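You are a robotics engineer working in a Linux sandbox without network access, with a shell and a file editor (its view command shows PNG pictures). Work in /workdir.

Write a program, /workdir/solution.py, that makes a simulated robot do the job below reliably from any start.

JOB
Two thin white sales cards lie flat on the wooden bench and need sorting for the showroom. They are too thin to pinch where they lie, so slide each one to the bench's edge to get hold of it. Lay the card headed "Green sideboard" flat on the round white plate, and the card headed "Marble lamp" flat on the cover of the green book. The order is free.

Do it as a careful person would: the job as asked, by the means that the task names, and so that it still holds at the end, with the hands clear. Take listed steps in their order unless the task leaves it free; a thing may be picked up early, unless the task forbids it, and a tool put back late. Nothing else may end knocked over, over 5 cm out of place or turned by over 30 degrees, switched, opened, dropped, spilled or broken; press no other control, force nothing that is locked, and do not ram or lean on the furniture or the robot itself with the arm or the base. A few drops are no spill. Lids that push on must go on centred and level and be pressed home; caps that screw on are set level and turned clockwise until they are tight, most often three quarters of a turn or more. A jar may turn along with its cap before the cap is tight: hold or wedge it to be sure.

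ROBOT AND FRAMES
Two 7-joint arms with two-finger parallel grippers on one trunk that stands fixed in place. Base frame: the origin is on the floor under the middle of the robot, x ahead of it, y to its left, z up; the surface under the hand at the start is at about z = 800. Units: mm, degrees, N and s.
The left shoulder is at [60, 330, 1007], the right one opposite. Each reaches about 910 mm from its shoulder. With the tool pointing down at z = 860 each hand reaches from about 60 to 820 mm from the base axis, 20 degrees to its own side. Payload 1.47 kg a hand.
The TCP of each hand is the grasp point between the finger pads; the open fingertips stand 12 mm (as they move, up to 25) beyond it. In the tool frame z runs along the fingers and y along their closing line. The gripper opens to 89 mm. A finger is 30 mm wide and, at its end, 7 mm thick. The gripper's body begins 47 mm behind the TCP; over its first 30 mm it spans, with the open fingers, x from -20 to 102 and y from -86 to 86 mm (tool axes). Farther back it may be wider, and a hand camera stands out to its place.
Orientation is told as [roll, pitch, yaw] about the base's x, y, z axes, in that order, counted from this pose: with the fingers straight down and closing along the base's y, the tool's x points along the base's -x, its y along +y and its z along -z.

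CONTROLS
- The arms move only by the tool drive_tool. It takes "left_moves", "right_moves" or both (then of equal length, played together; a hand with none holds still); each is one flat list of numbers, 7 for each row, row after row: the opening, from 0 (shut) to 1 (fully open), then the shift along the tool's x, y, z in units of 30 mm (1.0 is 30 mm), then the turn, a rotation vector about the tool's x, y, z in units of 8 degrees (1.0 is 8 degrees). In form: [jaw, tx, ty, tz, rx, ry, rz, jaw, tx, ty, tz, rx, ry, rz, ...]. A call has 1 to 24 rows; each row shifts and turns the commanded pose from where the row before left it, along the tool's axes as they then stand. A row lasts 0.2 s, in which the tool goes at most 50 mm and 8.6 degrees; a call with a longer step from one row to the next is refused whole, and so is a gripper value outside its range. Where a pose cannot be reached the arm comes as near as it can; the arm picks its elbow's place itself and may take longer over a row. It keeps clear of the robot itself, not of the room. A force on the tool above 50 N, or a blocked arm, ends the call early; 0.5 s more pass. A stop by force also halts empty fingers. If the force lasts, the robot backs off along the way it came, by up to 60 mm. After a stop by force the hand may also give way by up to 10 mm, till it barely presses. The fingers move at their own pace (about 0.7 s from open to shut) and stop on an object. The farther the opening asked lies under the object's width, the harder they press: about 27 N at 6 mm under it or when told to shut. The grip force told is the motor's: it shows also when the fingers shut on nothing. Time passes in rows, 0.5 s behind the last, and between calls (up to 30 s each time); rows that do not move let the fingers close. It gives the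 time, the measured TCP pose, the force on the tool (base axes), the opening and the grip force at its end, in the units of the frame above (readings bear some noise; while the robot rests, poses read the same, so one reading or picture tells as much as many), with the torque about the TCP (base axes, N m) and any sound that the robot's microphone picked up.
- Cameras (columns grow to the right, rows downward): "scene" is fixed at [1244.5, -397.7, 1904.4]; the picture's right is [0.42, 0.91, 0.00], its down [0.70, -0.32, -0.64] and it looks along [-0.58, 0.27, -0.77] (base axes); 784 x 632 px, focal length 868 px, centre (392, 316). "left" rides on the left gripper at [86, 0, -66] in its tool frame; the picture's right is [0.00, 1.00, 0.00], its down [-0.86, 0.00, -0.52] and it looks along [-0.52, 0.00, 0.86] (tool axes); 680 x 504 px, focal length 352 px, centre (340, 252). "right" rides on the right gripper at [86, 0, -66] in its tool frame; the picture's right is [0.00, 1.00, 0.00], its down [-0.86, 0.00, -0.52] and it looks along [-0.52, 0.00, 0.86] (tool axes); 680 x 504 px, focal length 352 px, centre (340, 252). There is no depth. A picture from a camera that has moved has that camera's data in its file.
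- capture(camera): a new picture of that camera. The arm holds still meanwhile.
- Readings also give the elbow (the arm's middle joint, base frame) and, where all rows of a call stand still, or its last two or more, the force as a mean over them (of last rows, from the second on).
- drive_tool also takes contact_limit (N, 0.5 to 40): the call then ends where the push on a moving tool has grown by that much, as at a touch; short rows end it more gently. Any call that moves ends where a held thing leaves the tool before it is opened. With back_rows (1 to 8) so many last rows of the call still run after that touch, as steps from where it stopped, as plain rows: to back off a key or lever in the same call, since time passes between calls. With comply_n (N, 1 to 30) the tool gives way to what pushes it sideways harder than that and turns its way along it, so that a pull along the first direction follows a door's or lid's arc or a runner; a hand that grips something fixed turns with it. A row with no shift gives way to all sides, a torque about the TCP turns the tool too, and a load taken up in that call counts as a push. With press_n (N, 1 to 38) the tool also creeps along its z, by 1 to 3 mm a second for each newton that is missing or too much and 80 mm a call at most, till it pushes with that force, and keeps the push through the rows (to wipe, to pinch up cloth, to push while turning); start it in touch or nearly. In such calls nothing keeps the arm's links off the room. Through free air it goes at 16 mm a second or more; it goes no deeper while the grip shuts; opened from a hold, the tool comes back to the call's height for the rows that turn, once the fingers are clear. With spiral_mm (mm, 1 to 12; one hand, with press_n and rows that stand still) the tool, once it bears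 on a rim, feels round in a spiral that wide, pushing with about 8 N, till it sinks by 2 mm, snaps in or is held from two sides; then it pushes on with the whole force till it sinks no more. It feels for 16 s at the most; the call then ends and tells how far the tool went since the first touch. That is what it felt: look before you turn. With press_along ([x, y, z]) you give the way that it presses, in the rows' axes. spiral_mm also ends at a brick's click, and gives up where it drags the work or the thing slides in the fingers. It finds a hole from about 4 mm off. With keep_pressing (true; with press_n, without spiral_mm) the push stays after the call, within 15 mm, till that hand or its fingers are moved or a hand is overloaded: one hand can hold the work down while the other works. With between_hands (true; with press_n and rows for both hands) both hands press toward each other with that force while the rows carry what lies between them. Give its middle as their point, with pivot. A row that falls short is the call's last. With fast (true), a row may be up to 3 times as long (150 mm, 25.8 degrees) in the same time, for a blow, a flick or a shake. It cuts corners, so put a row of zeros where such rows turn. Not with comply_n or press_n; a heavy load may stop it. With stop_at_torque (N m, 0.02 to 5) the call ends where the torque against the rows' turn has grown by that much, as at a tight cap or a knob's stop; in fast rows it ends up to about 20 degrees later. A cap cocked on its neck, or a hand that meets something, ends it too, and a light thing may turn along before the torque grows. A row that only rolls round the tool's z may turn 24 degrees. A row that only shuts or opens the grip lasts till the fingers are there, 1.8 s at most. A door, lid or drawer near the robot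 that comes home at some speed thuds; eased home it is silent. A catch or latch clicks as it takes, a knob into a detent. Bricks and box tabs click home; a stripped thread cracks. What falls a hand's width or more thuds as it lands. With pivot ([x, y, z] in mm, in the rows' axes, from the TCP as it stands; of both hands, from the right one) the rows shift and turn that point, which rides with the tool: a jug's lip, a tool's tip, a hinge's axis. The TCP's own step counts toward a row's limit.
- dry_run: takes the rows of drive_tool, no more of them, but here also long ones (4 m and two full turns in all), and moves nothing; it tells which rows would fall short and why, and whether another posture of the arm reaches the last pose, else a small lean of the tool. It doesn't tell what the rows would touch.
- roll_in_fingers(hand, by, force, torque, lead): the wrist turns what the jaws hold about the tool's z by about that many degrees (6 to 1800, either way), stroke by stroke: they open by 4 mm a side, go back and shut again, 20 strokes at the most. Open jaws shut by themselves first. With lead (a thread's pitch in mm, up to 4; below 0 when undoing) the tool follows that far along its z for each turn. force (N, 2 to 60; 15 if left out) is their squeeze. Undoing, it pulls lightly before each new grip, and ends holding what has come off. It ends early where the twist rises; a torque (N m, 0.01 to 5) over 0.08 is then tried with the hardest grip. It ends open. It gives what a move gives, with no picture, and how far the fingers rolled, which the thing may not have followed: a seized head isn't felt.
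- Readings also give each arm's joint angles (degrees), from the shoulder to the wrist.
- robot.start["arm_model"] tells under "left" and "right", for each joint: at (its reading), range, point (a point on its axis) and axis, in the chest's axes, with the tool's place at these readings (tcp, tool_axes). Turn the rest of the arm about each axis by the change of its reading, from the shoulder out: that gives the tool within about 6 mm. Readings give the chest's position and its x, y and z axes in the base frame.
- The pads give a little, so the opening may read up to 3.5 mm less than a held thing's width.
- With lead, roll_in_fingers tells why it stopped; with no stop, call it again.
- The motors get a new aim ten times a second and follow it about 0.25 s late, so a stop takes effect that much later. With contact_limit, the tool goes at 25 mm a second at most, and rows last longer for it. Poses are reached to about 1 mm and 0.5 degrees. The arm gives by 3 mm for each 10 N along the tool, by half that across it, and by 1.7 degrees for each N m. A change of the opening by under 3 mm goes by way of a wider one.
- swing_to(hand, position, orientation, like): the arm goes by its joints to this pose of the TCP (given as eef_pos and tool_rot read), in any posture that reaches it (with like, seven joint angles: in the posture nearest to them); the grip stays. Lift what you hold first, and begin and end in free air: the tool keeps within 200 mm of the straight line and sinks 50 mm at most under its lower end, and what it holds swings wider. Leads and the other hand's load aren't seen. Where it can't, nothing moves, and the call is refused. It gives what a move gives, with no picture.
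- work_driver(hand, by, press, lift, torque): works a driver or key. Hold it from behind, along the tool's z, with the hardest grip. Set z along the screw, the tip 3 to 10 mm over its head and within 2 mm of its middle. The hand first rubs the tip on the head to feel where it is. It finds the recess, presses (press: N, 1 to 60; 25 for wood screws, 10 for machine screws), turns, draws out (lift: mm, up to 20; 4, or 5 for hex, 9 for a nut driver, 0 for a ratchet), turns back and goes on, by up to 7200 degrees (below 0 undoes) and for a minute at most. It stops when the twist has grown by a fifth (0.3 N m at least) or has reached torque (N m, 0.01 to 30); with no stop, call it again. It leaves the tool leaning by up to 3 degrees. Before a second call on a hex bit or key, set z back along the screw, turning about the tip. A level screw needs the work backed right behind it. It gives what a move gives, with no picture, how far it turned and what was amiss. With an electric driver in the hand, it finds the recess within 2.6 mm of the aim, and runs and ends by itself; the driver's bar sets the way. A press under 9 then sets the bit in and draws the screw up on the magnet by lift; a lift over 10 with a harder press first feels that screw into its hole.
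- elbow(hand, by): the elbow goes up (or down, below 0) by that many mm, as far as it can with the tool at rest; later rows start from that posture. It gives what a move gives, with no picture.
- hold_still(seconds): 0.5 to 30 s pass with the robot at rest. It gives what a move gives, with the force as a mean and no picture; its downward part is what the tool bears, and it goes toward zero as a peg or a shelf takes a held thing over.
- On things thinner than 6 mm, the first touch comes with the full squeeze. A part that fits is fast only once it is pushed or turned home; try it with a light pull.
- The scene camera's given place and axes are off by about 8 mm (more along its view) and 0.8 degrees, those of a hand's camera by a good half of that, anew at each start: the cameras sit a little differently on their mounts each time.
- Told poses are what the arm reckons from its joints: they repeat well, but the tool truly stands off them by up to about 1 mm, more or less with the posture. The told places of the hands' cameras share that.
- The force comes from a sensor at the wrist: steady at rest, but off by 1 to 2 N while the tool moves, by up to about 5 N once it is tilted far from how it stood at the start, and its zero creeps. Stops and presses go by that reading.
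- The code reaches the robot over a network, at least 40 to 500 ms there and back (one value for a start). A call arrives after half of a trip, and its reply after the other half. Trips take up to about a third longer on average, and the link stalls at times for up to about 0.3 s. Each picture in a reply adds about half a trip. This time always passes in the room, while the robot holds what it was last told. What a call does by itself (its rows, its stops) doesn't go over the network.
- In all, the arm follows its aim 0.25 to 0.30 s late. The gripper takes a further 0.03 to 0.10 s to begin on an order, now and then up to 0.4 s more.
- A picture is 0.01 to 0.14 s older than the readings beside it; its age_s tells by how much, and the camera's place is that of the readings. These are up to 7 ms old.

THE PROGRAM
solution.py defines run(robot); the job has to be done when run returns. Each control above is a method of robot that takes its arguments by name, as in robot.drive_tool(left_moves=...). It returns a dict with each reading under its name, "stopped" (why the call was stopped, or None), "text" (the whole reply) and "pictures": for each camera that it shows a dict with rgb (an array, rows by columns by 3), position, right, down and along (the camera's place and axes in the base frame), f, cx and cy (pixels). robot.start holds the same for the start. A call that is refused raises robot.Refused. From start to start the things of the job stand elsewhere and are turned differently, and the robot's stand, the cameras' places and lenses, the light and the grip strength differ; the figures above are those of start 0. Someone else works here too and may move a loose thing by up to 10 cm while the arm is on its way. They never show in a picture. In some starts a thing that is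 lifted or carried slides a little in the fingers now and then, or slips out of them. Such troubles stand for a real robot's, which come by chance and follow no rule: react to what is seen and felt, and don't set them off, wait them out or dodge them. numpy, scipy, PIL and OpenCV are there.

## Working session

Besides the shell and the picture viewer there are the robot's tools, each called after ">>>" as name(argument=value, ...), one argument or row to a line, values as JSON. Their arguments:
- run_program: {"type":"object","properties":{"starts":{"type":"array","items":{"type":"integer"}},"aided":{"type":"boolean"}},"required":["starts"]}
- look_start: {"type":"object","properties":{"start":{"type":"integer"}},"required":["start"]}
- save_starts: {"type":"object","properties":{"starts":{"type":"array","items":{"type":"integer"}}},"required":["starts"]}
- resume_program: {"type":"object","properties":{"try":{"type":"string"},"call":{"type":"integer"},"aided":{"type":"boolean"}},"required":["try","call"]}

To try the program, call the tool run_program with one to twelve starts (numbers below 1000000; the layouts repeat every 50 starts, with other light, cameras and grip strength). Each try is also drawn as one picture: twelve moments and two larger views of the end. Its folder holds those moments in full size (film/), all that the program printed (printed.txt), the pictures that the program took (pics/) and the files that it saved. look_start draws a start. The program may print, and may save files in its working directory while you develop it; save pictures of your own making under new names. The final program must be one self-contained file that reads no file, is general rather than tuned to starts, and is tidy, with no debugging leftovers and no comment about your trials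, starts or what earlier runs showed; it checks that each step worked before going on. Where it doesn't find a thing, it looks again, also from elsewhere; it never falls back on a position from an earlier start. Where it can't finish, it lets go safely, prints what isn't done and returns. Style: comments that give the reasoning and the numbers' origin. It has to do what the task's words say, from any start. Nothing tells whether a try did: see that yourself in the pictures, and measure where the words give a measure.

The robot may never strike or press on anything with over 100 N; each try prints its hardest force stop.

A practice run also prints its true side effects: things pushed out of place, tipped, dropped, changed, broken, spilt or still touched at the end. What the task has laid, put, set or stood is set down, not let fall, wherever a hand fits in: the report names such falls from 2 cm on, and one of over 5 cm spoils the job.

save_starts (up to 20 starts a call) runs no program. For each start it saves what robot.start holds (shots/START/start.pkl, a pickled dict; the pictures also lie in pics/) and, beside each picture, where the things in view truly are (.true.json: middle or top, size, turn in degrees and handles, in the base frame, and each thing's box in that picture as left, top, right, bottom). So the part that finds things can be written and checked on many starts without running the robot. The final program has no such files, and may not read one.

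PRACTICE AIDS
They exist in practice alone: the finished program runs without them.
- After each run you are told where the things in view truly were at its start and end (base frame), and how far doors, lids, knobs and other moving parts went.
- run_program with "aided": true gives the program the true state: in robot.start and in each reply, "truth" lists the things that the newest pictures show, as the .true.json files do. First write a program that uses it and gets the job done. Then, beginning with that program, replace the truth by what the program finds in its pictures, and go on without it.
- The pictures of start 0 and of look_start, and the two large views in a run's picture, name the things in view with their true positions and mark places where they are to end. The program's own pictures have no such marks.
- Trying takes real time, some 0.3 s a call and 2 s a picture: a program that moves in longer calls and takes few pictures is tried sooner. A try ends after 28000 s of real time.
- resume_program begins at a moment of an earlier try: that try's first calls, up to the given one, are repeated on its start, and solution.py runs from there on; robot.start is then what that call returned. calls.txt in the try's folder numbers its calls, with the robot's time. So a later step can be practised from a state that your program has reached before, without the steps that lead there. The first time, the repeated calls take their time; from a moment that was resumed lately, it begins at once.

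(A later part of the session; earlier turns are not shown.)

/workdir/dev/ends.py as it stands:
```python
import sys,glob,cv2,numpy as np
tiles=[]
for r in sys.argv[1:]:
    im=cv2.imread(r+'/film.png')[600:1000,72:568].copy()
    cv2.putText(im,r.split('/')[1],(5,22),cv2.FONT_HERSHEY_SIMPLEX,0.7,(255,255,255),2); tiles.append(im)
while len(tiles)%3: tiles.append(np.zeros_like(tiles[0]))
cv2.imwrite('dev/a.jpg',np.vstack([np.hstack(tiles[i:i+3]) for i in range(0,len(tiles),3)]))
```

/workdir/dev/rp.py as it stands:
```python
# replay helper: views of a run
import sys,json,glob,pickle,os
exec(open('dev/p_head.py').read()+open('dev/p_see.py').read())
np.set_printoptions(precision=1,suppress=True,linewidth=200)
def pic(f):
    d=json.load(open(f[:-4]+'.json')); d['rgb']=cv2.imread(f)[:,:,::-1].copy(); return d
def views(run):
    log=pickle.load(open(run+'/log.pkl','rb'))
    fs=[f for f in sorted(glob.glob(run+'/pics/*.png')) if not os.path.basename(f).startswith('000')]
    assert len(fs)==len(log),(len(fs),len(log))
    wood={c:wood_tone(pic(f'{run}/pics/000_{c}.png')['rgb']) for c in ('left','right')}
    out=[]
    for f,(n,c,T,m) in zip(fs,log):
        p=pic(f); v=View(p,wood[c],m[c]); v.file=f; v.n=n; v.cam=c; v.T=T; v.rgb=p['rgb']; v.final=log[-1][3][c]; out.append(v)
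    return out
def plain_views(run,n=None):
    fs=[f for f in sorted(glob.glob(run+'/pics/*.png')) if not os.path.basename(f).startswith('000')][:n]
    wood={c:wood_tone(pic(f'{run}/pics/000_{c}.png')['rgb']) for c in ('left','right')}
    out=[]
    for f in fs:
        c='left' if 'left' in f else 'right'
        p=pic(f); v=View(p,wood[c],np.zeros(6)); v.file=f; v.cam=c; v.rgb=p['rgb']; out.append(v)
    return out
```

>>> run_program(
  starts=[44,45,46,47,48,49,2002,2007,2013,2019,2027,2040],
  aided=false,
)

```text
start 44: the program ran to its end; ended at 374 s after 176 calls; force stops 0; side effects: none; picture: runs/061_start44/film.png
truly, at the start (base frame, mm): sideboard sales card middle [477.0, 161.0, 800.0], turned 159.0 degrees; side plate middle [739.0, 117.0, 810.0], turned 117.0 degrees; lamp sales card middle [421.0, -315.0, 800.0], turned -161.0 degrees; dark linen book middle [726.0, -150.0, 814.0], turned 10.0 degrees
truly, at the end (base frame, mm): sideboard sales card middle [740.0, 113.0, 809.0], turned -180.0 degrees; side plate middle [739.0, 117.0, 810.0], turned 117.0 degrees; lamp sales card middle [727.0, -146.0, 828.0], turned 178.0 degrees; dark linen book middle [726.0, -150.0, 814.0], turned 10.0 degrees; kitchen scale tare button middle [679.0, -465.0, 819.0], slid to -0.0 (shut 0.0, open 2.0)
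truly, parts that move: kitchen scale tare button slides from 0 (shut) to 2 (open) mm: -0 at the start, -0 to -0 on the way, -0 at the end; left cabinet door turns from 0 (shut) to 100 (open) degrees: 0 at the start, 0 to 0 on the way, 0 at the end; ink pad lid turns from 0 (shut) to 175 (open) degrees: -0 at the start, -0 to -0 on the way, -0 at the end; right cabinet door turns from 0 (shut) to 100 (open) degrees: 0 at the start, 0 to 0 on the way, 0 at the end
"Green sideboard" lies on the plate.
"Marble lamp" lies on the book.

start 45: the program ran to its end; ended at 314 s after 172 calls; force stops 0; side effects: none; picture: runs/061_start45/film.png
truly, at the start (base frame, mm): sideboard sales card middle [399.0, 222.0, 800.0], turned 111.0 degrees; side plate middle [687.0, 122.0, 810.0], turned 104.0 degrees; lamp sales card middle [406.0, -328.0, 800.0], turned 178.0 degrees; dark linen book middle [592.0, -162.0, 814.0], turned -80.0 degrees; kitchen scale tare button middle [629.0, -465.0, 819.0], slid to -0.0 (shut 0.0, open 2.0); kitchen scale middle [715.0, -410.0, 809.0], turned -90.0 degrees; left cabinet door middle [856.0, 114.0, 1000.0], turned to 0.0 degrees (shut 0.0, open 100.0); right cabinet door middle [856.0, -115.0, 1000.0], turned to 0.0 degrees (shut 0.0, open 100.0)
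truly, at the end (base frame, mm): sideboard sales card middle [684.0, 121.0, 809.0], turned 127.0 degrees; side plate middle [687.0, 122.0, 810.0], turned 104.0 degrees; lamp sales card middle [591.0, -162.0, 828.0], turned 136.0 degrees; dark linen book middle [592.0, -162.0, 814.0], turned -80.0 degrees; kitchen scale tare button middle [629.0, -465.0, 819.0], slid to -0.0 (shut 0.0, open 2.0)
truly, parts that move: kitchen scale tare button slides from 0 (shut) to 2 (open) mm: -0 at the start, -0 to -0 on the way, -0 at the end; left cabinet door turns from 0 (shut) to 100 (open) degrees: 0 at the start, 0 to 0 on the way, 0 at the end; right cabinet door turns from 0 (shut) to 100 (open) degrees: 0 at the start, 0 to 0 on the way, 0 at the end; ink pad lid turns from 0 (shut) to 175 (open) degrees: -0 at the start, -0 to -0 on the way, -0 at the end
"Green sideboard" lies on the plate.
"Marble lamp" lies on the book.

start 46: the program ran to its end; ended at 407 s after 213 calls; force stops 0; side effects: none; picture: runs/061_start46/film.png
truly, at the start (base frame, mm): sideboard sales card middle [562.0, 374.0, 800.0], turned -18.0 degrees; side plate middle [815.0, 322.0, 810.0], turned -98.0 degrees; lamp sales card middle [529.0, -227.0, 800.0], turned 109.0 degrees; dark linen book middle [674.0, 17.0, 814.0], turned -64.0 degrees; right cabinet door middle [906.0, -65.0, 1000.0], turned to 0.0 degrees (shut 0.0, open 100.0); kitchen scale tare button middle [679.0, -415.0, 819.0], slid to -0.0 (shut 0.0, open 2.0); kitchen scale middle [765.0, -360.0, 809.0], turned -90.0 degrees
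truly, at the end (base frame, mm): sideboard sales card middle [814.0, 319.0, 809.0], turned 17.0 degrees; side plate middle [815.0, 322.0, 810.0], turned -98.0 degrees; lamp sales card middle [675.0, 21.0, 828.0], turned 104.0 degrees; dark linen book middle [674.0, 17.0, 814.0], turned -64.0 degrees; kitchen scale tare button middle [679.0, -415.0, 819.0], slid to -0.0 (shut 0.0, open 2.0)
truly, parts that move: right cabinet door turns from 0 (shut) to 100 (open) degrees: 0 at the start, 0 to 0 on the way, 0 at the end; kitchen scale tare button slides from 0 (shut) to 2 (open) mm: -0 at the start, -0 to -0 on the way, -0 at the end; left cabinet door turns from 0 (shut) to 100 (open) degrees: 0 at the start, 0 to 0 on the way, 0 at the end; ink pad lid turns from 0 (shut) to 175 (open) degrees: -0 at the start, -0 to -0 on the way, -0 at the end
Looking again: "Marble lamp" is not under the fingertips
"Green sideboard" lies on the plate.
"Marble lamp" lies on the book.

start 47: the program ran to its end; ended at 289 s after 163 calls; force stops 0; side effects: none; picture: runs/061_start47/film.png
truly, at the start (base frame, mm): sideboard sales card middle [380.0, 136.0, 800.0], turned -31.0 degrees; side plate middle [614.0, 160.0, 810.0], turned 69.0 degrees; lamp sales card middle [404.0, -292.0, 800.0], turned -154.0 degrees; dark linen book middle [546.0, -122.0, 814.0], turned 21.0 degrees; right cabinet door middle [806.0, -165.0, 1000.0], turned to 0.0 degrees (shut 0.0, open 100.0); kitchen scale tare button middle [579.0, -515.0, 819.0], slid to -0.0 (shut 0.0, open 2.0); kitchen scale middle [665.0, -460.0, 809.0], turned -90.0 degrees; left cabinet door middle [806.0, 65.0, 1000.0], turned to 0.0 degrees (shut 0.0, open 100.0)
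truly, at the end (base frame, mm): sideboard sales card middle [612.0, 159.0, 811.0], turned -12.0 degrees; side plate middle [614.0, 160.0, 810.0], turned 68.0 degrees; lamp sales card middle [544.0, -122.0, 828.0], turned -165.0 degrees; dark linen book middle [546.0, -122.0, 814.0], turned 21.0 degrees; kitchen scale tare button middle [579.0, -515.0, 819.0], slid to -0.0 (shut 0.0, open 2.0); kitchen scale middle [665.0, -460.0, 809.0], turned -90.0 degrees
truly, parts that move: right cabinet door turns from 0 (shut) to 100 (open) degrees: 0 at the start, 0 to 0 on the way, 0 at the end; kitchen scale tare button slides from 0 (shut) to 2 (open) mm: -0 at the start, -0 to -0 on the way, -0 at the end; left cabinet door turns from 0 (shut) to 100 (open) degrees: 0 at the start, 0 to 0 on the way, 0 at the end; ink pad lid turns from 0 (shut) to 175 (open) degrees: -0 at the start, -0 to -0 on the way, -0 at the end
"Green sideboard" lies on the plate.
"Marble lamp" lies on the book.

start 48: the program ran to its end; ended at 371 s after 201 calls; force stops 0; side effects: none; picture: runs/061_start48/film.png
truly, at the start (base frame, mm): sideboard sales card middle [444.0, 254.0, 800.0], turned 116.0 degrees; side plate middle [681.0, 203.0, 810.0], turned -70.0 degrees; lamp sales card middle [415.0, -125.0, 800.0], turned -93.0 degrees; dark linen book middle [693.0, -68.0, 814.0], turned 65.0 degrees
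truly, at the end (base frame, mm): sideboard sales card middle [679.0, 202.0, 809.0], turned 137.0 degrees; side plate middle [681.0, 203.0, 810.0], turned -70.0 degrees; lamp sales card middle [698.0, -72.0, 828.0], turned -106.0 degrees; dark linen book middle [693.0, -68.0, 814.0], turned 65.0 degrees; kitchen scale tare button middle [629.0, -415.0, 819.0], slid to -0.0 (shut 0.0, open 2.0); glass candle holder middle [660.0, -540.0, 865.0], turned -90.0 degrees
truly, parts that move: kitchen scale tare button slides from 0 (shut) to 2 (open) mm: -0 at the start, -0 to -0 on the way, -0 at the end; left cabinet door turns from 0 (shut) to 100 (open) degrees: 0 at the start, 0 to 0 on the way, 0 at the end; right cabinet door turns from 0 (shut) to 100 (open) degrees: 0 at the start, 0 to 0 on the way, 0 at the end; ink pad lid turns from 0 (shut) to 175 (open) degrees: -0 at the start, -0 to -0 on the way, -0 at the end
Looking again: "Marble lamp" is not under the fingertips
"Green sideboard" lies on the plate.
"Marble lamp" lies on the book.

start 49: the program ran to its end; ended at 333 s after 176 calls; force stops 0; side effects: none; picture: runs/061_start49/film.png
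truly, at the start (base frame, mm): sideboard sales card middle [385.0, 190.0, 800.0], turned 89.0 degrees; side plate middle [625.0, 149.0, 810.0], turned 177.0 degrees; lamp sales card middle [416.0, -413.0, 800.0], turned -80.0 degrees; dark linen book middle [665.0, -177.0, 814.0], turned 168.0 degrees; kitchen scale tare button middle [629.0, -465.0, 819.0], slid to -0.0 (shut 0.0, open 2.0); kitchen scale middle [715.0, -410.0, 809.0], turned -90.0 degrees
truly, at the end (base frame, mm): sideboard sales card middle [625.0, 149.0, 808.0], turned 107.0 degrees; side plate middle [625.0, 149.0, 810.0], turned 177.0 degrees; lamp sales card middle [666.0, -178.0, 828.0], turned -102.0 degrees; dark linen book middle [665.0, -177.0, 814.0], turned 168.0 degrees; kitchen scale tare button middle [629.0, -465.0, 819.0], slid to -0.0 (shut 0.0, open 2.0)
truly, parts that move: kitchen scale tare button slides from 0 (shut) to 2 (open) mm: -0 at the start, -0 to -0 on the way, -0 at the end; left cabinet door turns from 0 (shut) to 100 (open) degrees: 0 at the start, 0 to 0 on the way, 0 at the end; right cabinet door turns from 0 (shut) to 100 (open) degrees: 0 at the start, 0 to 0 on the way, 0 at the end; ink pad lid turns from 0 (shut) to 175 (open) degrees: -0 at the start, -0 to -0 on the way, -0 at the end
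"Green sideboard" lies on the plate.
"Marble lamp" lies on the book.

start 2002: the program ran to its end; ended at 340 s after 196 calls; force stops 0; side effects: none; picture: runs/061_start2002/film.png
truly, at the start (base frame, mm): sideboard sales card middle [347.0, 320.0, 800.0], turned 57.0 degrees; side plate middle [611.0, 421.0, 810.0], turned 112.0 degrees; lamp sales card middle [420.0, -110.0, 800.0], turned -115.0 degrees; dark linen book middle [630.0, -34.0, 814.0], turned 175.0 degrees; right cabinet door middle [806.0, -65.0, 1000.0], turned to 0.0 degrees (shut 0.0, open 100.0); rubber stamp middle [740.0, 605.0, 839.0], turned -90.0 degrees; ink pad lid middle [799.0, 460.0, 814.0], turned to -0.0 degrees (shut 0.0, open 175.0); ink pad middle [800.0, 460.0, 806.0], turned -90.0 degrees; left cabinet door middle [806.0, 165.0, 1000.0], turned to 0.0 degrees (shut 0.0, open 100.0); waxing sponge middle [595.0, 740.0, 816.0]; kitchen scale middle [665.0, -360.0, 809.0], turned -90.0 degrees; kitchen scale tare button middle [579.0, -415.0, 819.0], slid to -0.0 (shut 0.0, open 2.0)
truly, at the end (base frame, mm): sideboard sales card middle [615.0, 416.0, 810.0], turned 104.0 degrees; side plate middle [611.0, 421.0, 810.0], turned 112.0 degrees; lamp sales card middle [627.0, -37.0, 828.0], turned -154.0 degrees; dark linen book middle [630.0, -34.0, 814.0], turned 175.0 degrees; kitchen scale tare button middle [579.0, -415.0, 819.0], slid to -0.0 (shut 0.0, open 2.0); glass candle holder middle [610.0, -540.0, 865.0], turned -90.0 degrees; kitchen scale middle [665.0, -360.0, 809.0], turned -90.0 degrees
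truly, parts that move: right cabinet door turns from 0 (shut) to 100 (open) degrees: 0 at the start, 0 to 0 on the way, 0 at the end; ink pad lid turns from 0 (shut) to 175 (open) degrees: -0 at the start, -0 to -0 on the way, -0 at the end; left cabinet door turns from 0 (shut) to 100 (open) degrees: 0 at the start, 0 to 0 on the way, 0 at the end; kitchen scale tare button slides from 0 (shut) to 2 (open) mm: -0 at the start, -0 to -0 on the way, -0 at the end
Looking again: "Green sideboard" is not under the fingertips
"Green sideboard" lies on the plate.
"Marble lamp" lies on the book.

start 2007: the program ran to its end; ended at 303 s after 160 calls; force stops 0; side effects: none; picture: runs/061_start2007/film.png
truly, at the start (base frame, mm): sideboard sales card middle [454.0, 100.0, 800.0], turned 21.0 degrees; side plate middle [740.0, 143.0, 810.0], turned -27.0 degrees; lamp sales card middle [532.0, -183.0, 800.0], turned 178.0 degrees; dark linen book middle [731.0, -152.0, 814.0], turned 16.0 degrees
truly, at the end (base frame, mm): sideboard sales card middle [739.0, 143.0, 810.0], turned 40.0 degrees; side plate middle [740.0, 143.0, 810.0], turned -27.0 degrees; lamp sales card middle [729.0, -155.0, 828.0], turned 173.0 degrees; dark linen book middle [731.0, -152.0, 814.0], turned 16.0 degrees
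truly, parts that move: ink pad lid turns from 0 (shut) to 175 (open) degrees: -0 at the start, -0 to -0 on the way, -0 at the end; left cabinet door turns from 0 (shut) to 100 (open) degrees: 0 at the start, 0 to 0 on the way, 0 at the end; right cabinet door turns from 0 (shut) to 100 (open) degrees: 0 at the start, 0 to 0 on the way, 0 at the end; kitchen scale tare button slides from 0 (shut) to 2 (open) mm: -0 at the start, -0 to -0 on the way, -0 at the end
"Green sideboard" lies on the plate.
"Marble lamp" lies on the book.

start 2013: the program ran to its end; ended at 323 s after 160 calls; force stops 0; side effects: none; picture: runs/061_start2013/film.png
truly, at the start (base frame, mm): sideboard sales card middle [432.0, 109.0, 800.0], turned -6.0 degrees; side plate middle [642.0, 320.0, 810.0], turned 147.0 degrees; lamp sales card middle [450.0, -140.0, 800.0], turned 26.0 degrees; dark linen book middle [693.0, -33.0, 814.0], turned 19.0 degrees; kitchen scale tare button middle [679.0, -415.0, 819.0], slid to -0.0 (shut 0.0, open 2.0)
truly, at the end (base frame, mm): sideboard sales card middle [641.0, 317.0, 809.0], turned 29.0 degrees; side plate middle [642.0, 320.0, 810.0], turned 147.0 degrees; lamp sales card middle [694.0, -34.0, 828.0], turned 15.0 degrees; dark linen book middle [693.0, -33.0, 814.0], turned 19.0 degrees; kitchen scale tare button middle [679.0, -415.0, 819.0], slid to -0.0 (shut 0.0, open 2.0)
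truly, parts that move: kitchen scale tare button slides from 0 (shut) to 2 (open) mm: -0 at the start, -0 to -0 on the way, -0 at the end; left cabinet door turns from 0 (shut) to 100 (open) degrees: 0 at the start, 0 to 0 on the way, 0 at the end; ink pad lid turns from 0 (shut) to 175 (open) degrees: -0 at the start, -0 to -0 on the way, -0 at the end; right cabinet door turns from 0 (shut) to 100 (open) degrees: 0 at the start, 0 to 0 on the way, 0 at the end
"Green sideboard" lies on the plate.
"Marble lamp" lies on the book.

start 2019: the program ran to its end; ended at 476 s after 238 calls; force stops 0; side effects: none; picture: runs/061_start2019/film.png
truly, at the start (base frame, mm): sideboard sales card middle [518.0, 350.0, 800.0], turned -21.0 degrees; side plate middle [712.0, 200.0, 810.0], turned -90.0 degrees; lamp sales card middle [428.0, 140.0, 800.0], turned 161.0 degrees; dark linen book middle [636.0, -80.0, 814.0], turned -98.0 degrees; right cabinet door middle [806.0, -65.0, 1000.0], turned to 0.0 degrees (shut 0.0, open 100.0); rubber stamp middle [740.0, 605.0, 839.0], turned -90.0 degrees; left cabinet door middle [806.0, 165.0, 1000.0], turned to 0.0 degrees (shut 0.0, open 100.0); kitchen scale middle [665.0, -360.0, 809.0], turned -90.0 degrees; kitchen scale tare button middle [579.0, -415.0, 819.0], slid to -0.0 (shut 0.0, open 2.0); waxing sponge middle [595.0, 740.0, 816.0]; ink pad lid middle [840.0, 460.0, 814.0], turned to -0.0 degrees (shut 0.0, open 175.0); ink pad middle [841.0, 460.0, 806.0], turned -90.0 degrees
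truly, at the end (base frame, mm): sideboard sales card middle [712.0, 198.0, 811.0], turned 4.0 degrees; side plate middle [712.0, 200.0, 810.0], turned -90.0 degrees; lamp sales card middle [638.0, -79.0, 828.0], turned 169.0 degrees; dark linen book middle [636.0, -80.0, 814.0], turned -98.0 degrees; kitchen scale tare button middle [579.0, -415.0, 819.0], slid to -0.0 (shut 0.0, open 2.0); glass candle holder middle [610.0, -540.0, 865.0], turned -90.0 degrees; kitchen scale middle [665.0, -360.0, 809.0], turned -90.0 degrees
truly, parts that move: right cabinet door turns from 0 (shut) to 100 (open) degrees: 0 at the start, 0 to 0 on the way, 0 at the end; left cabinet door turns from 0 (shut) to 100 (open) degrees: 0 at the start, 0 to 0 on the way, 0 at the end; kitchen scale tare button slides from 0 (shut) to 2 (open) mm: -0 at the start, -0 to -0 on the way, -0 at the end; ink pad lid turns from 0 (shut) to 175 (open) degrees: -0 at the start, -0 to -0 on the way, -0 at the end
"Green sideboard" lies on the plate.
"Marble lamp" lies on the book.

start 2027: the program ran to its end; ended at 378 s after 207 calls; force stops 0; side effects: none; picture: runs/061_start2027/film.png
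truly, at the start (base frame, mm): sideboard sales card middle [471.0, 117.0, 800.0], turned 71.0 degrees; side plate middle [721.0, -4.0, 810.0], turned 81.0 degrees; lamp sales card middle [504.0, -244.0, 800.0], turned -3.0 degrees; dark linen book middle [732.0, -241.0, 814.0], turned -163.0 degrees; left cabinet door middle [856.0, 64.0, 1000.0], turned to 0.0 degrees (shut 0.0, open 100.0)
truly, at the end (base frame, mm): sideboard sales card middle [722.0, -9.0, 809.0], turned 76.0 degrees; side plate middle [721.0, -4.0, 810.0], turned 81.0 degrees; lamp sales card middle [732.0, -243.0, 828.0], turned -13.0 degrees; dark linen book middle [732.0, -241.0, 814.0], turned -163.0 degrees; kitchen scale tare button middle [629.0, -515.0, 819.0], slid to -0.0 (shut 0.0, open 2.0)
truly, parts that move: left cabinet door turns from 0 (shut) to 100 (open) degrees: 0 at the start, 0 to 0 on the way, 0 at the end; kitchen scale tare button slides from 0 (shut) to 2 (open) mm: -0 at the start, -0 to -0 on the way, -0 at the end; ink pad lid turns from 0 (shut) to 175 (open) degrees: -0 at the start, -0 to -0 on the way, -0 at the end; right cabinet door turns from 0 (shut) to 100 (open) degrees: -0 at the start, -0 to -0 on the way, -0 at the end
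Looking again: "Green sideboard" is not under the fingertips
"Green sideboard" lies on the plate.
"Marble lamp" lies on the book.

start 2040: the program ran to its end; ended at 338 s after 185 calls; force stops 0; side effects: none; picture: runs/061_start2040/film.png
truly, at the start (base frame, mm): sideboard sales card middle [397.0, 75.0, 800.0], turned 88.0 degrees; side plate middle [669.0, 114.0, 810.0], turned -164.0 degrees; lamp sales card middle [535.0, -151.0, 800.0], turned -60.0 degrees; dark linen book middle [736.0, -253.0, 814.0], turned -172.0 degrees; kitchen scale tare button middle [629.0, -515.0, 819.0], slid to -0.0 (shut 0.0, open 2.0)
truly, at the end (base frame, mm): sideboard sales card middle [670.0, 113.0, 810.0], turned 106.0 degrees; side plate middle [669.0, 114.0, 810.0], turned -164.0 degrees; lamp sales card middle [737.0, -252.0, 828.0], turned -87.0 degrees; dark linen book middle [736.0, -253.0, 814.0], turned -172.0 degrees; kitchen scale tare button middle [629.0, -515.0, 819.0], slid to -0.0 (shut 0.0, open 2.0)
truly, parts that move: kitchen scale tare button slides from 0 (shut) to 2 (open) mm: -0 at the start, -0 to -0 on the way, -0 at the end; left cabinet door turns from 0 (shut) to 100 (open) degrees: 0 at the start, 0 to 0 on the way, 0 at the end; ink pad lid turns from 0 (shut) to 175 (open) degrees: -0 at the start, -0 to -0 on the way, -0 at the end; right cabinet door turns from 0 (shut) to 100 (open) degrees: 0 at the start, 0 to 0 on the way, 0 at the end
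"Green sideboard" lies on the plate.
"Marble lamp" lies on the book.
```

```bash
cd /workdir && python3 dev/ends.py runs/061_start* && ls runs/061_start46 runs/061_start46/film && cat dev/t_track.py && md5sum solution.py
```

```text
runs/061_start46:
calls.txt
film
film.png
pics
printed.txt
solution.py

runs/061_start46/film:
00_0s.png
01_27s.png
02_47s.png
03_72s.png
04_91s.png
05_120s.png
06_148s.png
07_187s.png
08_224s.png
09_281s.png
10_336s.png
11_407s.png
exec(open('dev/rp.py').read())
from multiprocessing import Pool
cv2.setNumThreads(1)
def one(a):
    run,i=a; v=VS[run][i]; c=v.camera(); d=c.axes[:,2]
    p=c.at+d*(800-c.at[2])/d[2]
    fs=detect(v,'card',[Pose(np.array([p[0],p[1],803.]),np.eye(3))],(260,260),0.55)
    return f"{v.file[-13:]} cam {c.at.round()} "+' | '.join(f"{str(read_heading(v,f.pose))[:5]} {f.pose.at.round()} y{yaw_of(f.pose.axes[:,0]):.0f} s{f.seen:.2f}" for f in fs)
VS={r:plain_views(r) for r in sys.argv[1:]}
with Pool(2) as p:
    for r in VS:
        print(r); print('\n'.join(p.map(one,[(r,i) for i in range(len(VS[r]))])))
ea56b8c72e4b03e4e315896b1c705543  solution.py
```

View /workdir/dev/a.jpg

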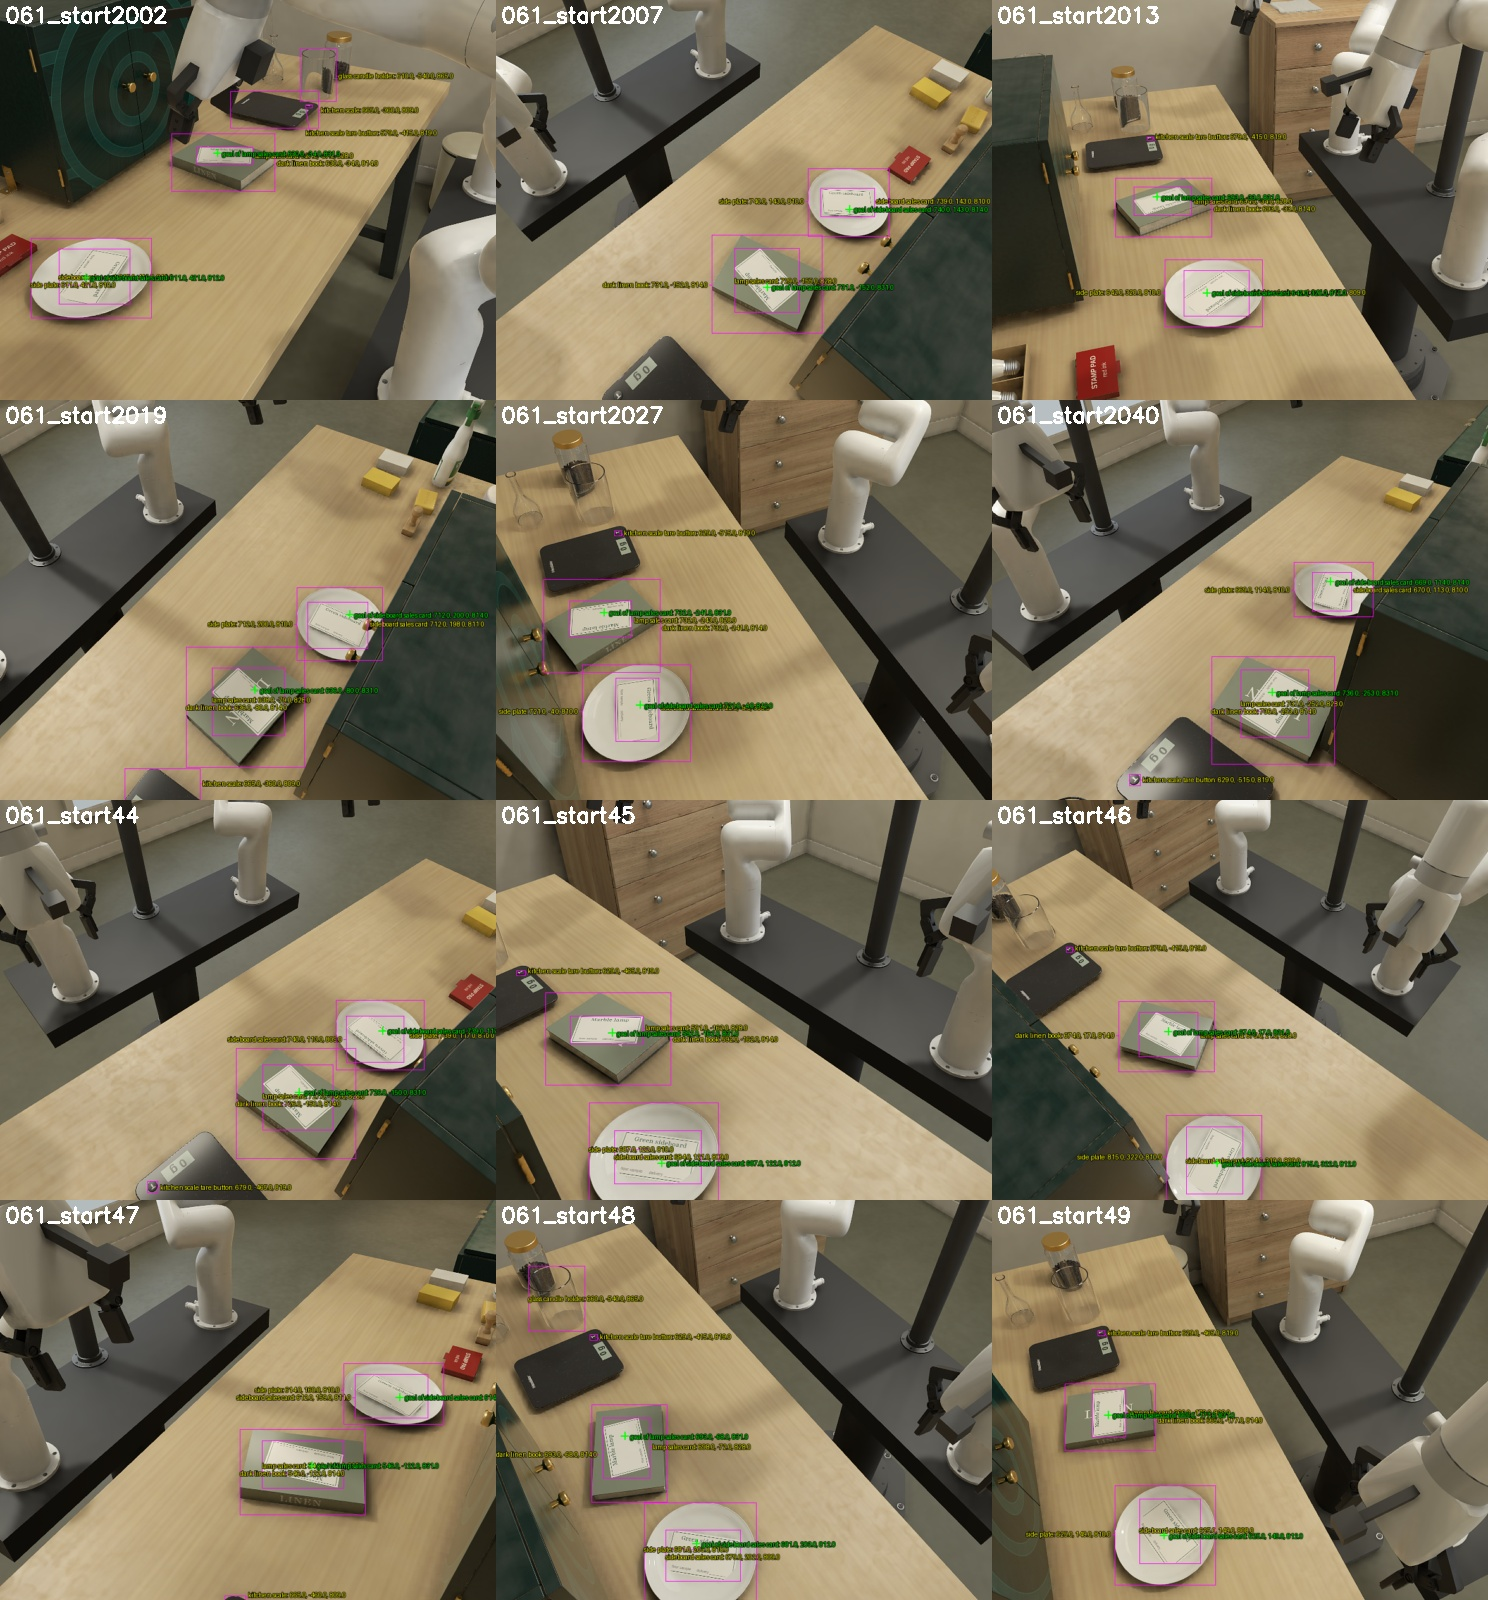

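```bash
cd /workdir && timeout 560 python3 dev/t_track.py runs/061_start46 runs/061_start48 runs/061_start2002 runs/061_start2027 2>&1 | cut -c1-190
```

```text
runs/061_start46
/009_left.png cam [ 381.  150. 1138.] Green [562. 377. 805.] y163 s0.75
/013_left.png cam [ 523.  376. 1042.] Green [561. 375. 811.] y163 s1.00
018_right.png cam [ 380. -149. 1140.] Marbl [ 527. -227.  808.] y109 s1.00
/023_left.png cam [ 621.  229. 1139.] None [562. 374. 810.] y162 s0.69
/026_left.png cam [ 520.  371. 1130.] Green [562. 375. 811.] y162 s1.00
/030_left.png cam [ 633.  447. 1000.] Green [564. 379. 808.] y163 s1.00
/033_left.png cam [ 643.  317. 1000.] Green [566. 372. 809.] y162 s1.00
039_right.png cam [ 487. -236. 1131.] Marbl [ 529. -228.  807.] y109 s1.00
043_right.png cam [ 588. -147. 1001.] Marbl [ 531. -225.  805.] y108 s1.00
046_right.png cam [ 615. -274. 1001.] Marbl [ 531. -230.  805.] y109 s1.00
/053_left.png cam [ 521.  375. 1121.] Green [562. 375. 812.] y162 s1.00
058_right.png cam [ 486. -226. 1121.] Marbl [ 529. -228.  807.] y109 s1.00
/063_left.png cam [ 633.   16. 1121.] Marbl [ 530. -230.  806.] y108 s0.75
/067_left.png cam [ 775.  324. 1122.] Green [565. 374. 811.] y162 s0.61
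073_right.png cam [ 420. -105. 1080.] Marbl [ 528. -227.  806.] y109 s0.75
077_right.png cam [ 529. -226. 1022.] Marbl [ 529. -228.  806.] y109 s1.00
080_right.png cam [ 626. -226.  891.] 
086_right.png cam [ 488. -227. 1119.] Marbl [ 468. -223.  807.] y113 s1.00
/091_left.png cam [ 522.  372. 1121.] Green [563. 375. 812.] y163 s1.00
/095_left.png cam [ 633.   18. 1122.] 
/098_left.png cam [ 774.  324. 1121.] Green [565. 375. 812.] y163 s0.63
104_right.png cam [ 418. -104. 1081.] Marbl [ 468. -221.  808.] y113 s1.00
107_right.png cam [ 468. -222. 1020.] Marbl [ 469. -223.  806.] y113 s1.00
111_right.png cam [ 566. -222.  891.] None [ 471. -222.  804.] y113 s0.83
117_right.png cam [ 516. -157.  891.] Marbl [ 424. -159.  804.] y113 s0.83
123_right.png cam [ 479. -106.  891.] Marbl [ 389. -109.  804.] y114 s0.84
/134_left.png cam [ 388.  -47. 1132.] Marbl [ 387. -108.  812.] y114 s1.00
/139_left.png cam [ 388.  -47. 1132.] None [ 441. -106.  832.] y113 s0.64
/146_left.png cam [ 592.   92. 1261.] None [679.  19. 849.] y108 s0.65
/159_left.png cam [ 586.   23. 1121.] None [687.  31. 804.] y103 s0.71
/162_left.png cam [ 524.  370. 1121.] Green [562. 374. 812.] y163 s1.00
/166_left.png cam [ 773.  326. 1120.] Green [565. 374. 811.] y162 s0.62
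/169_left.png cam [ 420.  105. 1081.] 
/172_left.png cam [ 561.  373. 1020.] Green [562. 375. 810.] y162 s1.00
/176_left.png cam [658. 372. 890.] Green [566. 375. 808.] y162 s0.80
/182_left.png cam [619. 303. 891.] Green [530. 308. 808.] y162 s0.79
/188_left.png cam [578. 234. 890.] Green [492. 243. 808.] y162 s0.79
/192_left.png cam [586. 240. 891.] Green [492. 243. 808.] y162 s0.79
/198_left.png cam [546. 170. 891.] Green [454. 176. 807.] y162 s0.75
/204_left.png cam [504. 102. 891.] Green [415. 109. 808.] y162 s0.78
/207_left.png cam [500. 100. 891.] Green [411. 107. 808.] y162 s0.78
218_right.png cam [ 384.   45. 1132.] Green [406. 105. 806.] y162 s1.00
223_right.png cam [ 384.   45. 1132.] None [473. 107. 799.] y162 s0.75
231_right.png cam [ 685.  132. 1261.] 
/243_left.png cam [ 717.  279. 1120.] None [817. 317. 782.] y17 s0.69
/246_left.png cam [ 633.   22. 1121.] None [684.  29. 814.] y105 s0.72
/250_left.png cam [ 772.  316. 1043.] None [807. 313. 788.] y18 s0.66
runs/061_start48
/009_left.png cam [ 380.  150. 1139.] Green [445. 253. 805.] y116 s1.00
014_right.png cam [ 380. -121. 1041.] Marbl [ 413. -120.  814.] y87 s1.00
018_right.png cam [ 380. -149. 1140.] Marbl [ 412. -120.  815.] y87 s1.00
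/023_left.png cam [ 619.  230. 1139.] None [447. 251. 803.] y117 s0.70
028_right.png cam [ 621. -128. 1140.] 
/033_left.png cam [ 406.  262. 1131.] Green [446. 253. 805.] y117 s1.00
/036_left.png cam [ 534.  301. 1000.] Green [447. 255. 801.] y117 s0.99
/040_left.png cam [ 506.  174. 1000.] Green [445. 251. 803.] y117 s1.00
045_right.png cam [ 378. -140. 1132.] Marbl [ 410. -122.  815.] y87 s1.00
049_right.png cam [ 445.  -25. 1001.] Marbl [ 413. -117.  814.] y87 s1.00
052_right.png cam [ 512. -136. 1001.] Marbl [ 421. -120.  812.] y87 s1.00
/057_left.png cam [ 404.  254. 1121.] Green [446. 254. 805.] y117 s1.00
062_right.png cam [ 374. -121. 1122.] Marbl [ 412. -120.  814.] y87 s1.00
066_right.png cam [ 650.  -62. 1123.] 
/071_left.png cam [ 642.  202. 1122.] Green [447. 251. 803.] y117 s0.85
076_right.png cam [ 372. -104. 1081.] Marbl [ 414. -120.  814.] y87 s1.00
080_right.png cam [ 415. -124. 1022.] Marbl [ 415. -120.  814.] y87 s1.00
084_right.png cam [ 513. -123.  891.] None [ 385. -197.  797.] y87 s0.61
090_right.png cam [ 378. -124. 1121.] Marbl [ 403. -176.  815.] y87 s1.00
/095_left.png cam [ 403.  255. 1121.] Green [446. 254. 804.] y117 s1.00
100_right.png cam [ 654.  -66. 1122.] 
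/105_left.png cam [ 641.  204. 1121.] Green [447. 251. 803.] y117 s0.85
110_right.png cam [ 369. -105. 1082.] Marbl [ 405. -175.  815.] y87 s1.00
113_right.png cam [ 406. -179. 1022.] Marbl [ 406. -176.  814.] y87 s1.00
116_right.png cam [ 504. -179.  892.] 
123_right.png cam [ 450. -119.  891.] None [ 360. -115.  810.] y90 s0.65
126_right.png cam [ 431. -103.  891.] None [341. -99. 811.] y90 s0.71
/137_left.png cam [ 341.  -42. 1133.] Marbl [ 335. -108.  806.] y88 s1.00
/143_left.png cam [ 341.  -42. 1133.] None [ 387. -107.  816.] y85 s0.65
/150_left.png cam [ 621.   15. 1262.] 
162_right.png cam [ 614.  -56. 1121.] None [701. -75. 801.] y72 s0.58
/167_left.png cam [ 403.  254. 1120.] Green [446. 254. 804.] y117 s1.00
/170_left.png cam [ 638.  203. 1122.] Green [447. 251. 803.] y117 s0.85
/173_left.png cam [ 370.  105. 1082.] Green [444. 253. 804.] y116 s1.00
/177_left.png cam [ 444.  252. 1021.] Green [446. 253. 803.] y117 s1.00
/180_left.png cam [540. 254. 891.] None [446. 253. 801.] y117 s0.82
/186_left.png cam [491. 189. 890.] None [399. 189. 801.] y117 s0.82
/194_left.png cam [452. 138. 890.] None [360. 137. 801.] y117 s0.83
/198_left.png cam [429. 104. 890.] None [338. 103. 801.] y116 s0.83
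208_right.png cam [ 340.   42. 1133.] Green [331. 104. 815.] y116 s1.00
214_right.png cam [ 340.   42. 1133.] None [395. 110. 816.] y115 s0.62
220_right.png cam [ 620.  113. 1260.] None [683. 225. 814.] y136 s0.70
/232_left.png cam [ 599.  185. 1121.] Green [680. 202. 814.] y138 s0.89
237_right.png cam [ 659.  -72. 1122.] None [694. -72. 808.] y75 s0.65
runs/061_start2002
/009_left.png cam [ 381.  151. 1139.] Green [347. 321. 802.] y57 s1.00 | Marbl [ 419. -104.  807.] y66 s0.95
014_right.png cam [ 382. -150. 1141.] Marbl [ 415. -109.  805.] y65 s1.00
/019_left.png cam [ 620.  229. 1139.] 
024_right.png cam [ 621. -131. 1138.] 
/029_left.png cam [ 307.  322. 1130.] Green [347. 323. 803.] y57 s1.00
/032_left.png cam [ 427.  382. 1000.] Green [345. 322. 803.] y57 s1.00
/036_left.png cam [ 422.  253. 1001.] Green [350. 323. 802.] y57 s1.00
041_right.png cam [ 386. -128. 1132.] Marbl [ 416. -112.  804.] y65 s1.00
044_right.png cam [ 449.  -10. 1000.] Marbl [ 419. -113.  807.] y65 s1.00
048_right.png cam [ 519. -119. 1001.] Marbl [ 418. -109.  805.] y65 s1.00
/053_left.png cam [ 307.  321. 1121.] Green [346. 323. 803.] y57 s1.00
058_right.png cam [ 380. -106. 1120.] Marbl [ 416. -109.  804.] y65 s1.00
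061_right.png cam [ 587.  -31. 1122.] Marbl [ 418. -108.  804.] y65 s0.85
/066_left.png cam [ 571.  422. 1121.] 
071_right.png cam [ 318. -106. 1080.] Marbl [ 415. -109.  804.] y65 s0.91
074_right.png cam [ 422. -111. 1022.] Marbl [ 416. -109.  804.] y65 s1.00
078_right.png cam [ 519. -112.  891.] Marbl [ 418. -109.  804.] y65 s0.82
086_right.png cam [ 439. -106.  891.] Marbl [ 339. -102.  804.] y65 s0.82
091_right.png cam [ 378. -108.  892.] Marbl [ 280. -105.  804.] y65 s0.83
/102_left.png cam [ 297.  -38. 1133.] Marbl [ 285. -103.  805.] y65 s1.00
/108_left.png cam [ 296.  -38. 1133.] None [ 346. -105.  802.] y64 s0.61
/116_left.png cam [ 559.   48. 1260.] Marbl [637. -45. 825.] y23 s0.73
/129_left.png cam [ 557.    2. 1121.] Marbl [627. -42. 802.] y22 s0.68
/132_left.png cam [ 308.  321. 1123.] Green [346. 323. 803.] y57 s1.00
/136_left.png cam [ 572.  421. 1122.] 
/139_left.png cam [ 321.  121. 1078.] Green [346. 321. 802.] y57 s0.96
/142_left.png cam [ 349.  320. 1022.] Green [347. 324. 802.] y57 s1.00
/146_left.png cam [446. 320. 891.] Green [349. 235. 802.] y56 s0.76
/151_left.png cam [ 309.  320. 1121.] Green [348. 234. 804.] y57 s1.00
156_right.png cam [ 588.  -36. 1121.] Marbl [622. -36. 831.] y26 s1.00
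/160_left.png cam [ 573.  421. 1121.] 
/164_left.png cam [ 321.  106. 1081.] Green [347. 232. 803.] y57 s1.00
/167_left.png cam [ 350.  231. 1021.] Green [347. 233. 802.] y56 s1.00
/170_left.png cam [447. 230. 891.] None [348. 234. 801.] y56 s0.81
/177_left.png cam [435. 198. 891.] None [336. 203. 801.] y56 s0.81
/183_left.png cam [398. 125. 891.] None [301. 132. 801.] y56 s0.83
/190_left.png cam [388. 109. 891.] None [291. 112. 802.] y56 s0.83
201_right.png cam [ 299.   39. 1133.] Green [288. 104. 804.] y56 s1.00
207_right.png cam [ 299.   39. 1132.] None [347. 118. 815.] y55 s0.56
215_right.png cam [ 528.  204. 1262.] 
/227_left.png cam [ 532.  381. 1120.] Green [614. 418. 811.] y104 s0.92
231_right.png cam [ 588.  -40. 1120.] Marbl [622. -36. 832.] y26 s1.00
runs/061_start2027
/009_left.png cam [ 382.  151. 1142.] Green [473. 121. 799.] y72 s1.00
014_right.png cam [ 380. -151. 1140.] Marbl [ 503. -240.  811.] y-2 s1.00
/019_left.png cam [ 621.  230. 1140.] Green [477. 120. 800.] y71 s0.63
024_right.png cam [ 623. -131. 1138.] Marbl [ 503. -241.  809.] y-2 s0.70
/029_left.png cam [ 438.  140. 1130.] Green [476. 120. 799.] y72 s1.00
/033_left.png cam [ 571.  143. 1000.] Green [471. 120. 798.] y71 s1.00
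/036_left.png cam [ 514.   30. 1001.] Green [475. 119. 799.] y72 s1.00
041_right.png cam [ 464. -249. 1132.] Marbl [ 502. -241.  811.] y-2 s1.00
044_right.png cam [ 567. -161. 1002.] Marbl [ 504. -240.  808.] y-2 s1.00
048_right.png cam [ 591. -288. 1002.] Marbl [ 509. -245.  809.] y-3 s1.00
/055_left.png cam [ 434.  122. 1121.] Green [473. 121. 799.] y71 s1.00
060_right.png cam [ 463. -240. 1121.] Marbl [ 504. -241.  811.] y-2 s1.00
064_right.png cam [ 694. -247. 1122.] Marbl [ 505. -242.  812.] y-2 s0.74
/069_left.png cam [ 685.    4. 1123.] 
/073_left.png cam [ 370.  104. 1082.] Green [472. 121. 799.] y71 s0.92
/076_left.png cam [ 472.  118. 1020.] Green [473. 120. 798.] y71 s1.00
/080_left.png cam [570. 118. 891.] Green [551. 116. 797.] y65 s0.71
/086_left.png cam [ 434.  119. 1122.] Green [552. 116. 799.] y65 s1.00
091_right.png cam [ 465. -246. 1121.] Marbl [ 503. -242.  811.] y-2 s1.00
095_right.png cam [ 693. -243. 1121.] Marbl [ 506. -242.  812.] y-2 s0.74
098_right.png cam [ 679.   -5. 1122.] None [528.  95. 795.] y156 s0.74
102_right.png cam [ 369. -104. 1082.] 
105_right.png cam [ 506. -246. 1020.] Marbl [ 504. -242.  809.] y-2 s1.00
109_right.png cam [ 602. -246.  891.] Marbl [ 508. -243.  809.] y178 s0.79
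115_right.png cam [ 544. -190.  890.] Marbl [ 455. -189.  808.] y-2 s0.81
124_right.png cam [ 492. -138.  891.] Marbl [ 405. -138.  808.] y-2 s0.82
129_right.png cam [ 443. -103.  891.] Marbl [ 359. -104.  808.] y-2 s0.82
/141_left.png cam [ 342.  -41. 1133.] Marbl [ 360. -104.  799.] y-1 s1.00 | Green [552. 112. 800.] y64 s0.89
/146_left.png cam [ 342.  -41. 1133.] Green [552. 112. 801.] y64 s0.89 | None [ 421. -120.  801.] y0 s0.71
/153_left.png cam [ 671. -151. 1262.] Marbl [ 742. -245.  820.] y166 s0.70
166_right.png cam [ 629. -226. 1120.] None [ 758. -250.  784.] y168 s0.71
/170_left.png cam [ 510.  112. 1121.] Green [553. 116. 800.] y64 s1.00
175_right.png cam [ 682.   -7. 1122.] None [528.  95. 795.] y155 s0.75 | None [ 732. -261.  803.] y167 s0.66
/179_left.png cam [ 370.  107. 1082.] 
/183_left.png cam [ 551.  112. 1022.] Green [552. 116. 798.] y65 s1.00
/186_left.png cam [651. 113. 891.] None [552. 115. 797.] y64 s0.81
/192_left.png cam [569. 108. 891.] None [473. 109. 797.] y64 s0.82
/198_left.png cam [488. 107. 891.] None [392. 108. 797.] y65 s0.83
/202_left.png cam [426. 107. 891.] None [331. 108. 797.] y65 s0.83
/205_left.png cam [430. 106. 891.] None [335. 107. 797.] y64 s0.83
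217_right.png cam [ 341.   41. 1132.] Green [329. 104. 811.] y65 s1.00
222_right.png cam [ 341.   41. 1132.] None [392. 124. 807.] y65 s0.62
229_right.png cam [ 640.  -78. 1261.] None [729.  -1. 834.] y74 s0.65 | None [ 744. -252.  808.] y165 s0.62
241_right.png cam [ 637.  -16. 1123.] Green [720.  -6. 818.] y76 s0.89
244_right.png cam [ 692. -240. 1122.] None [ 746. -249.  786.] y167 s0.75
```

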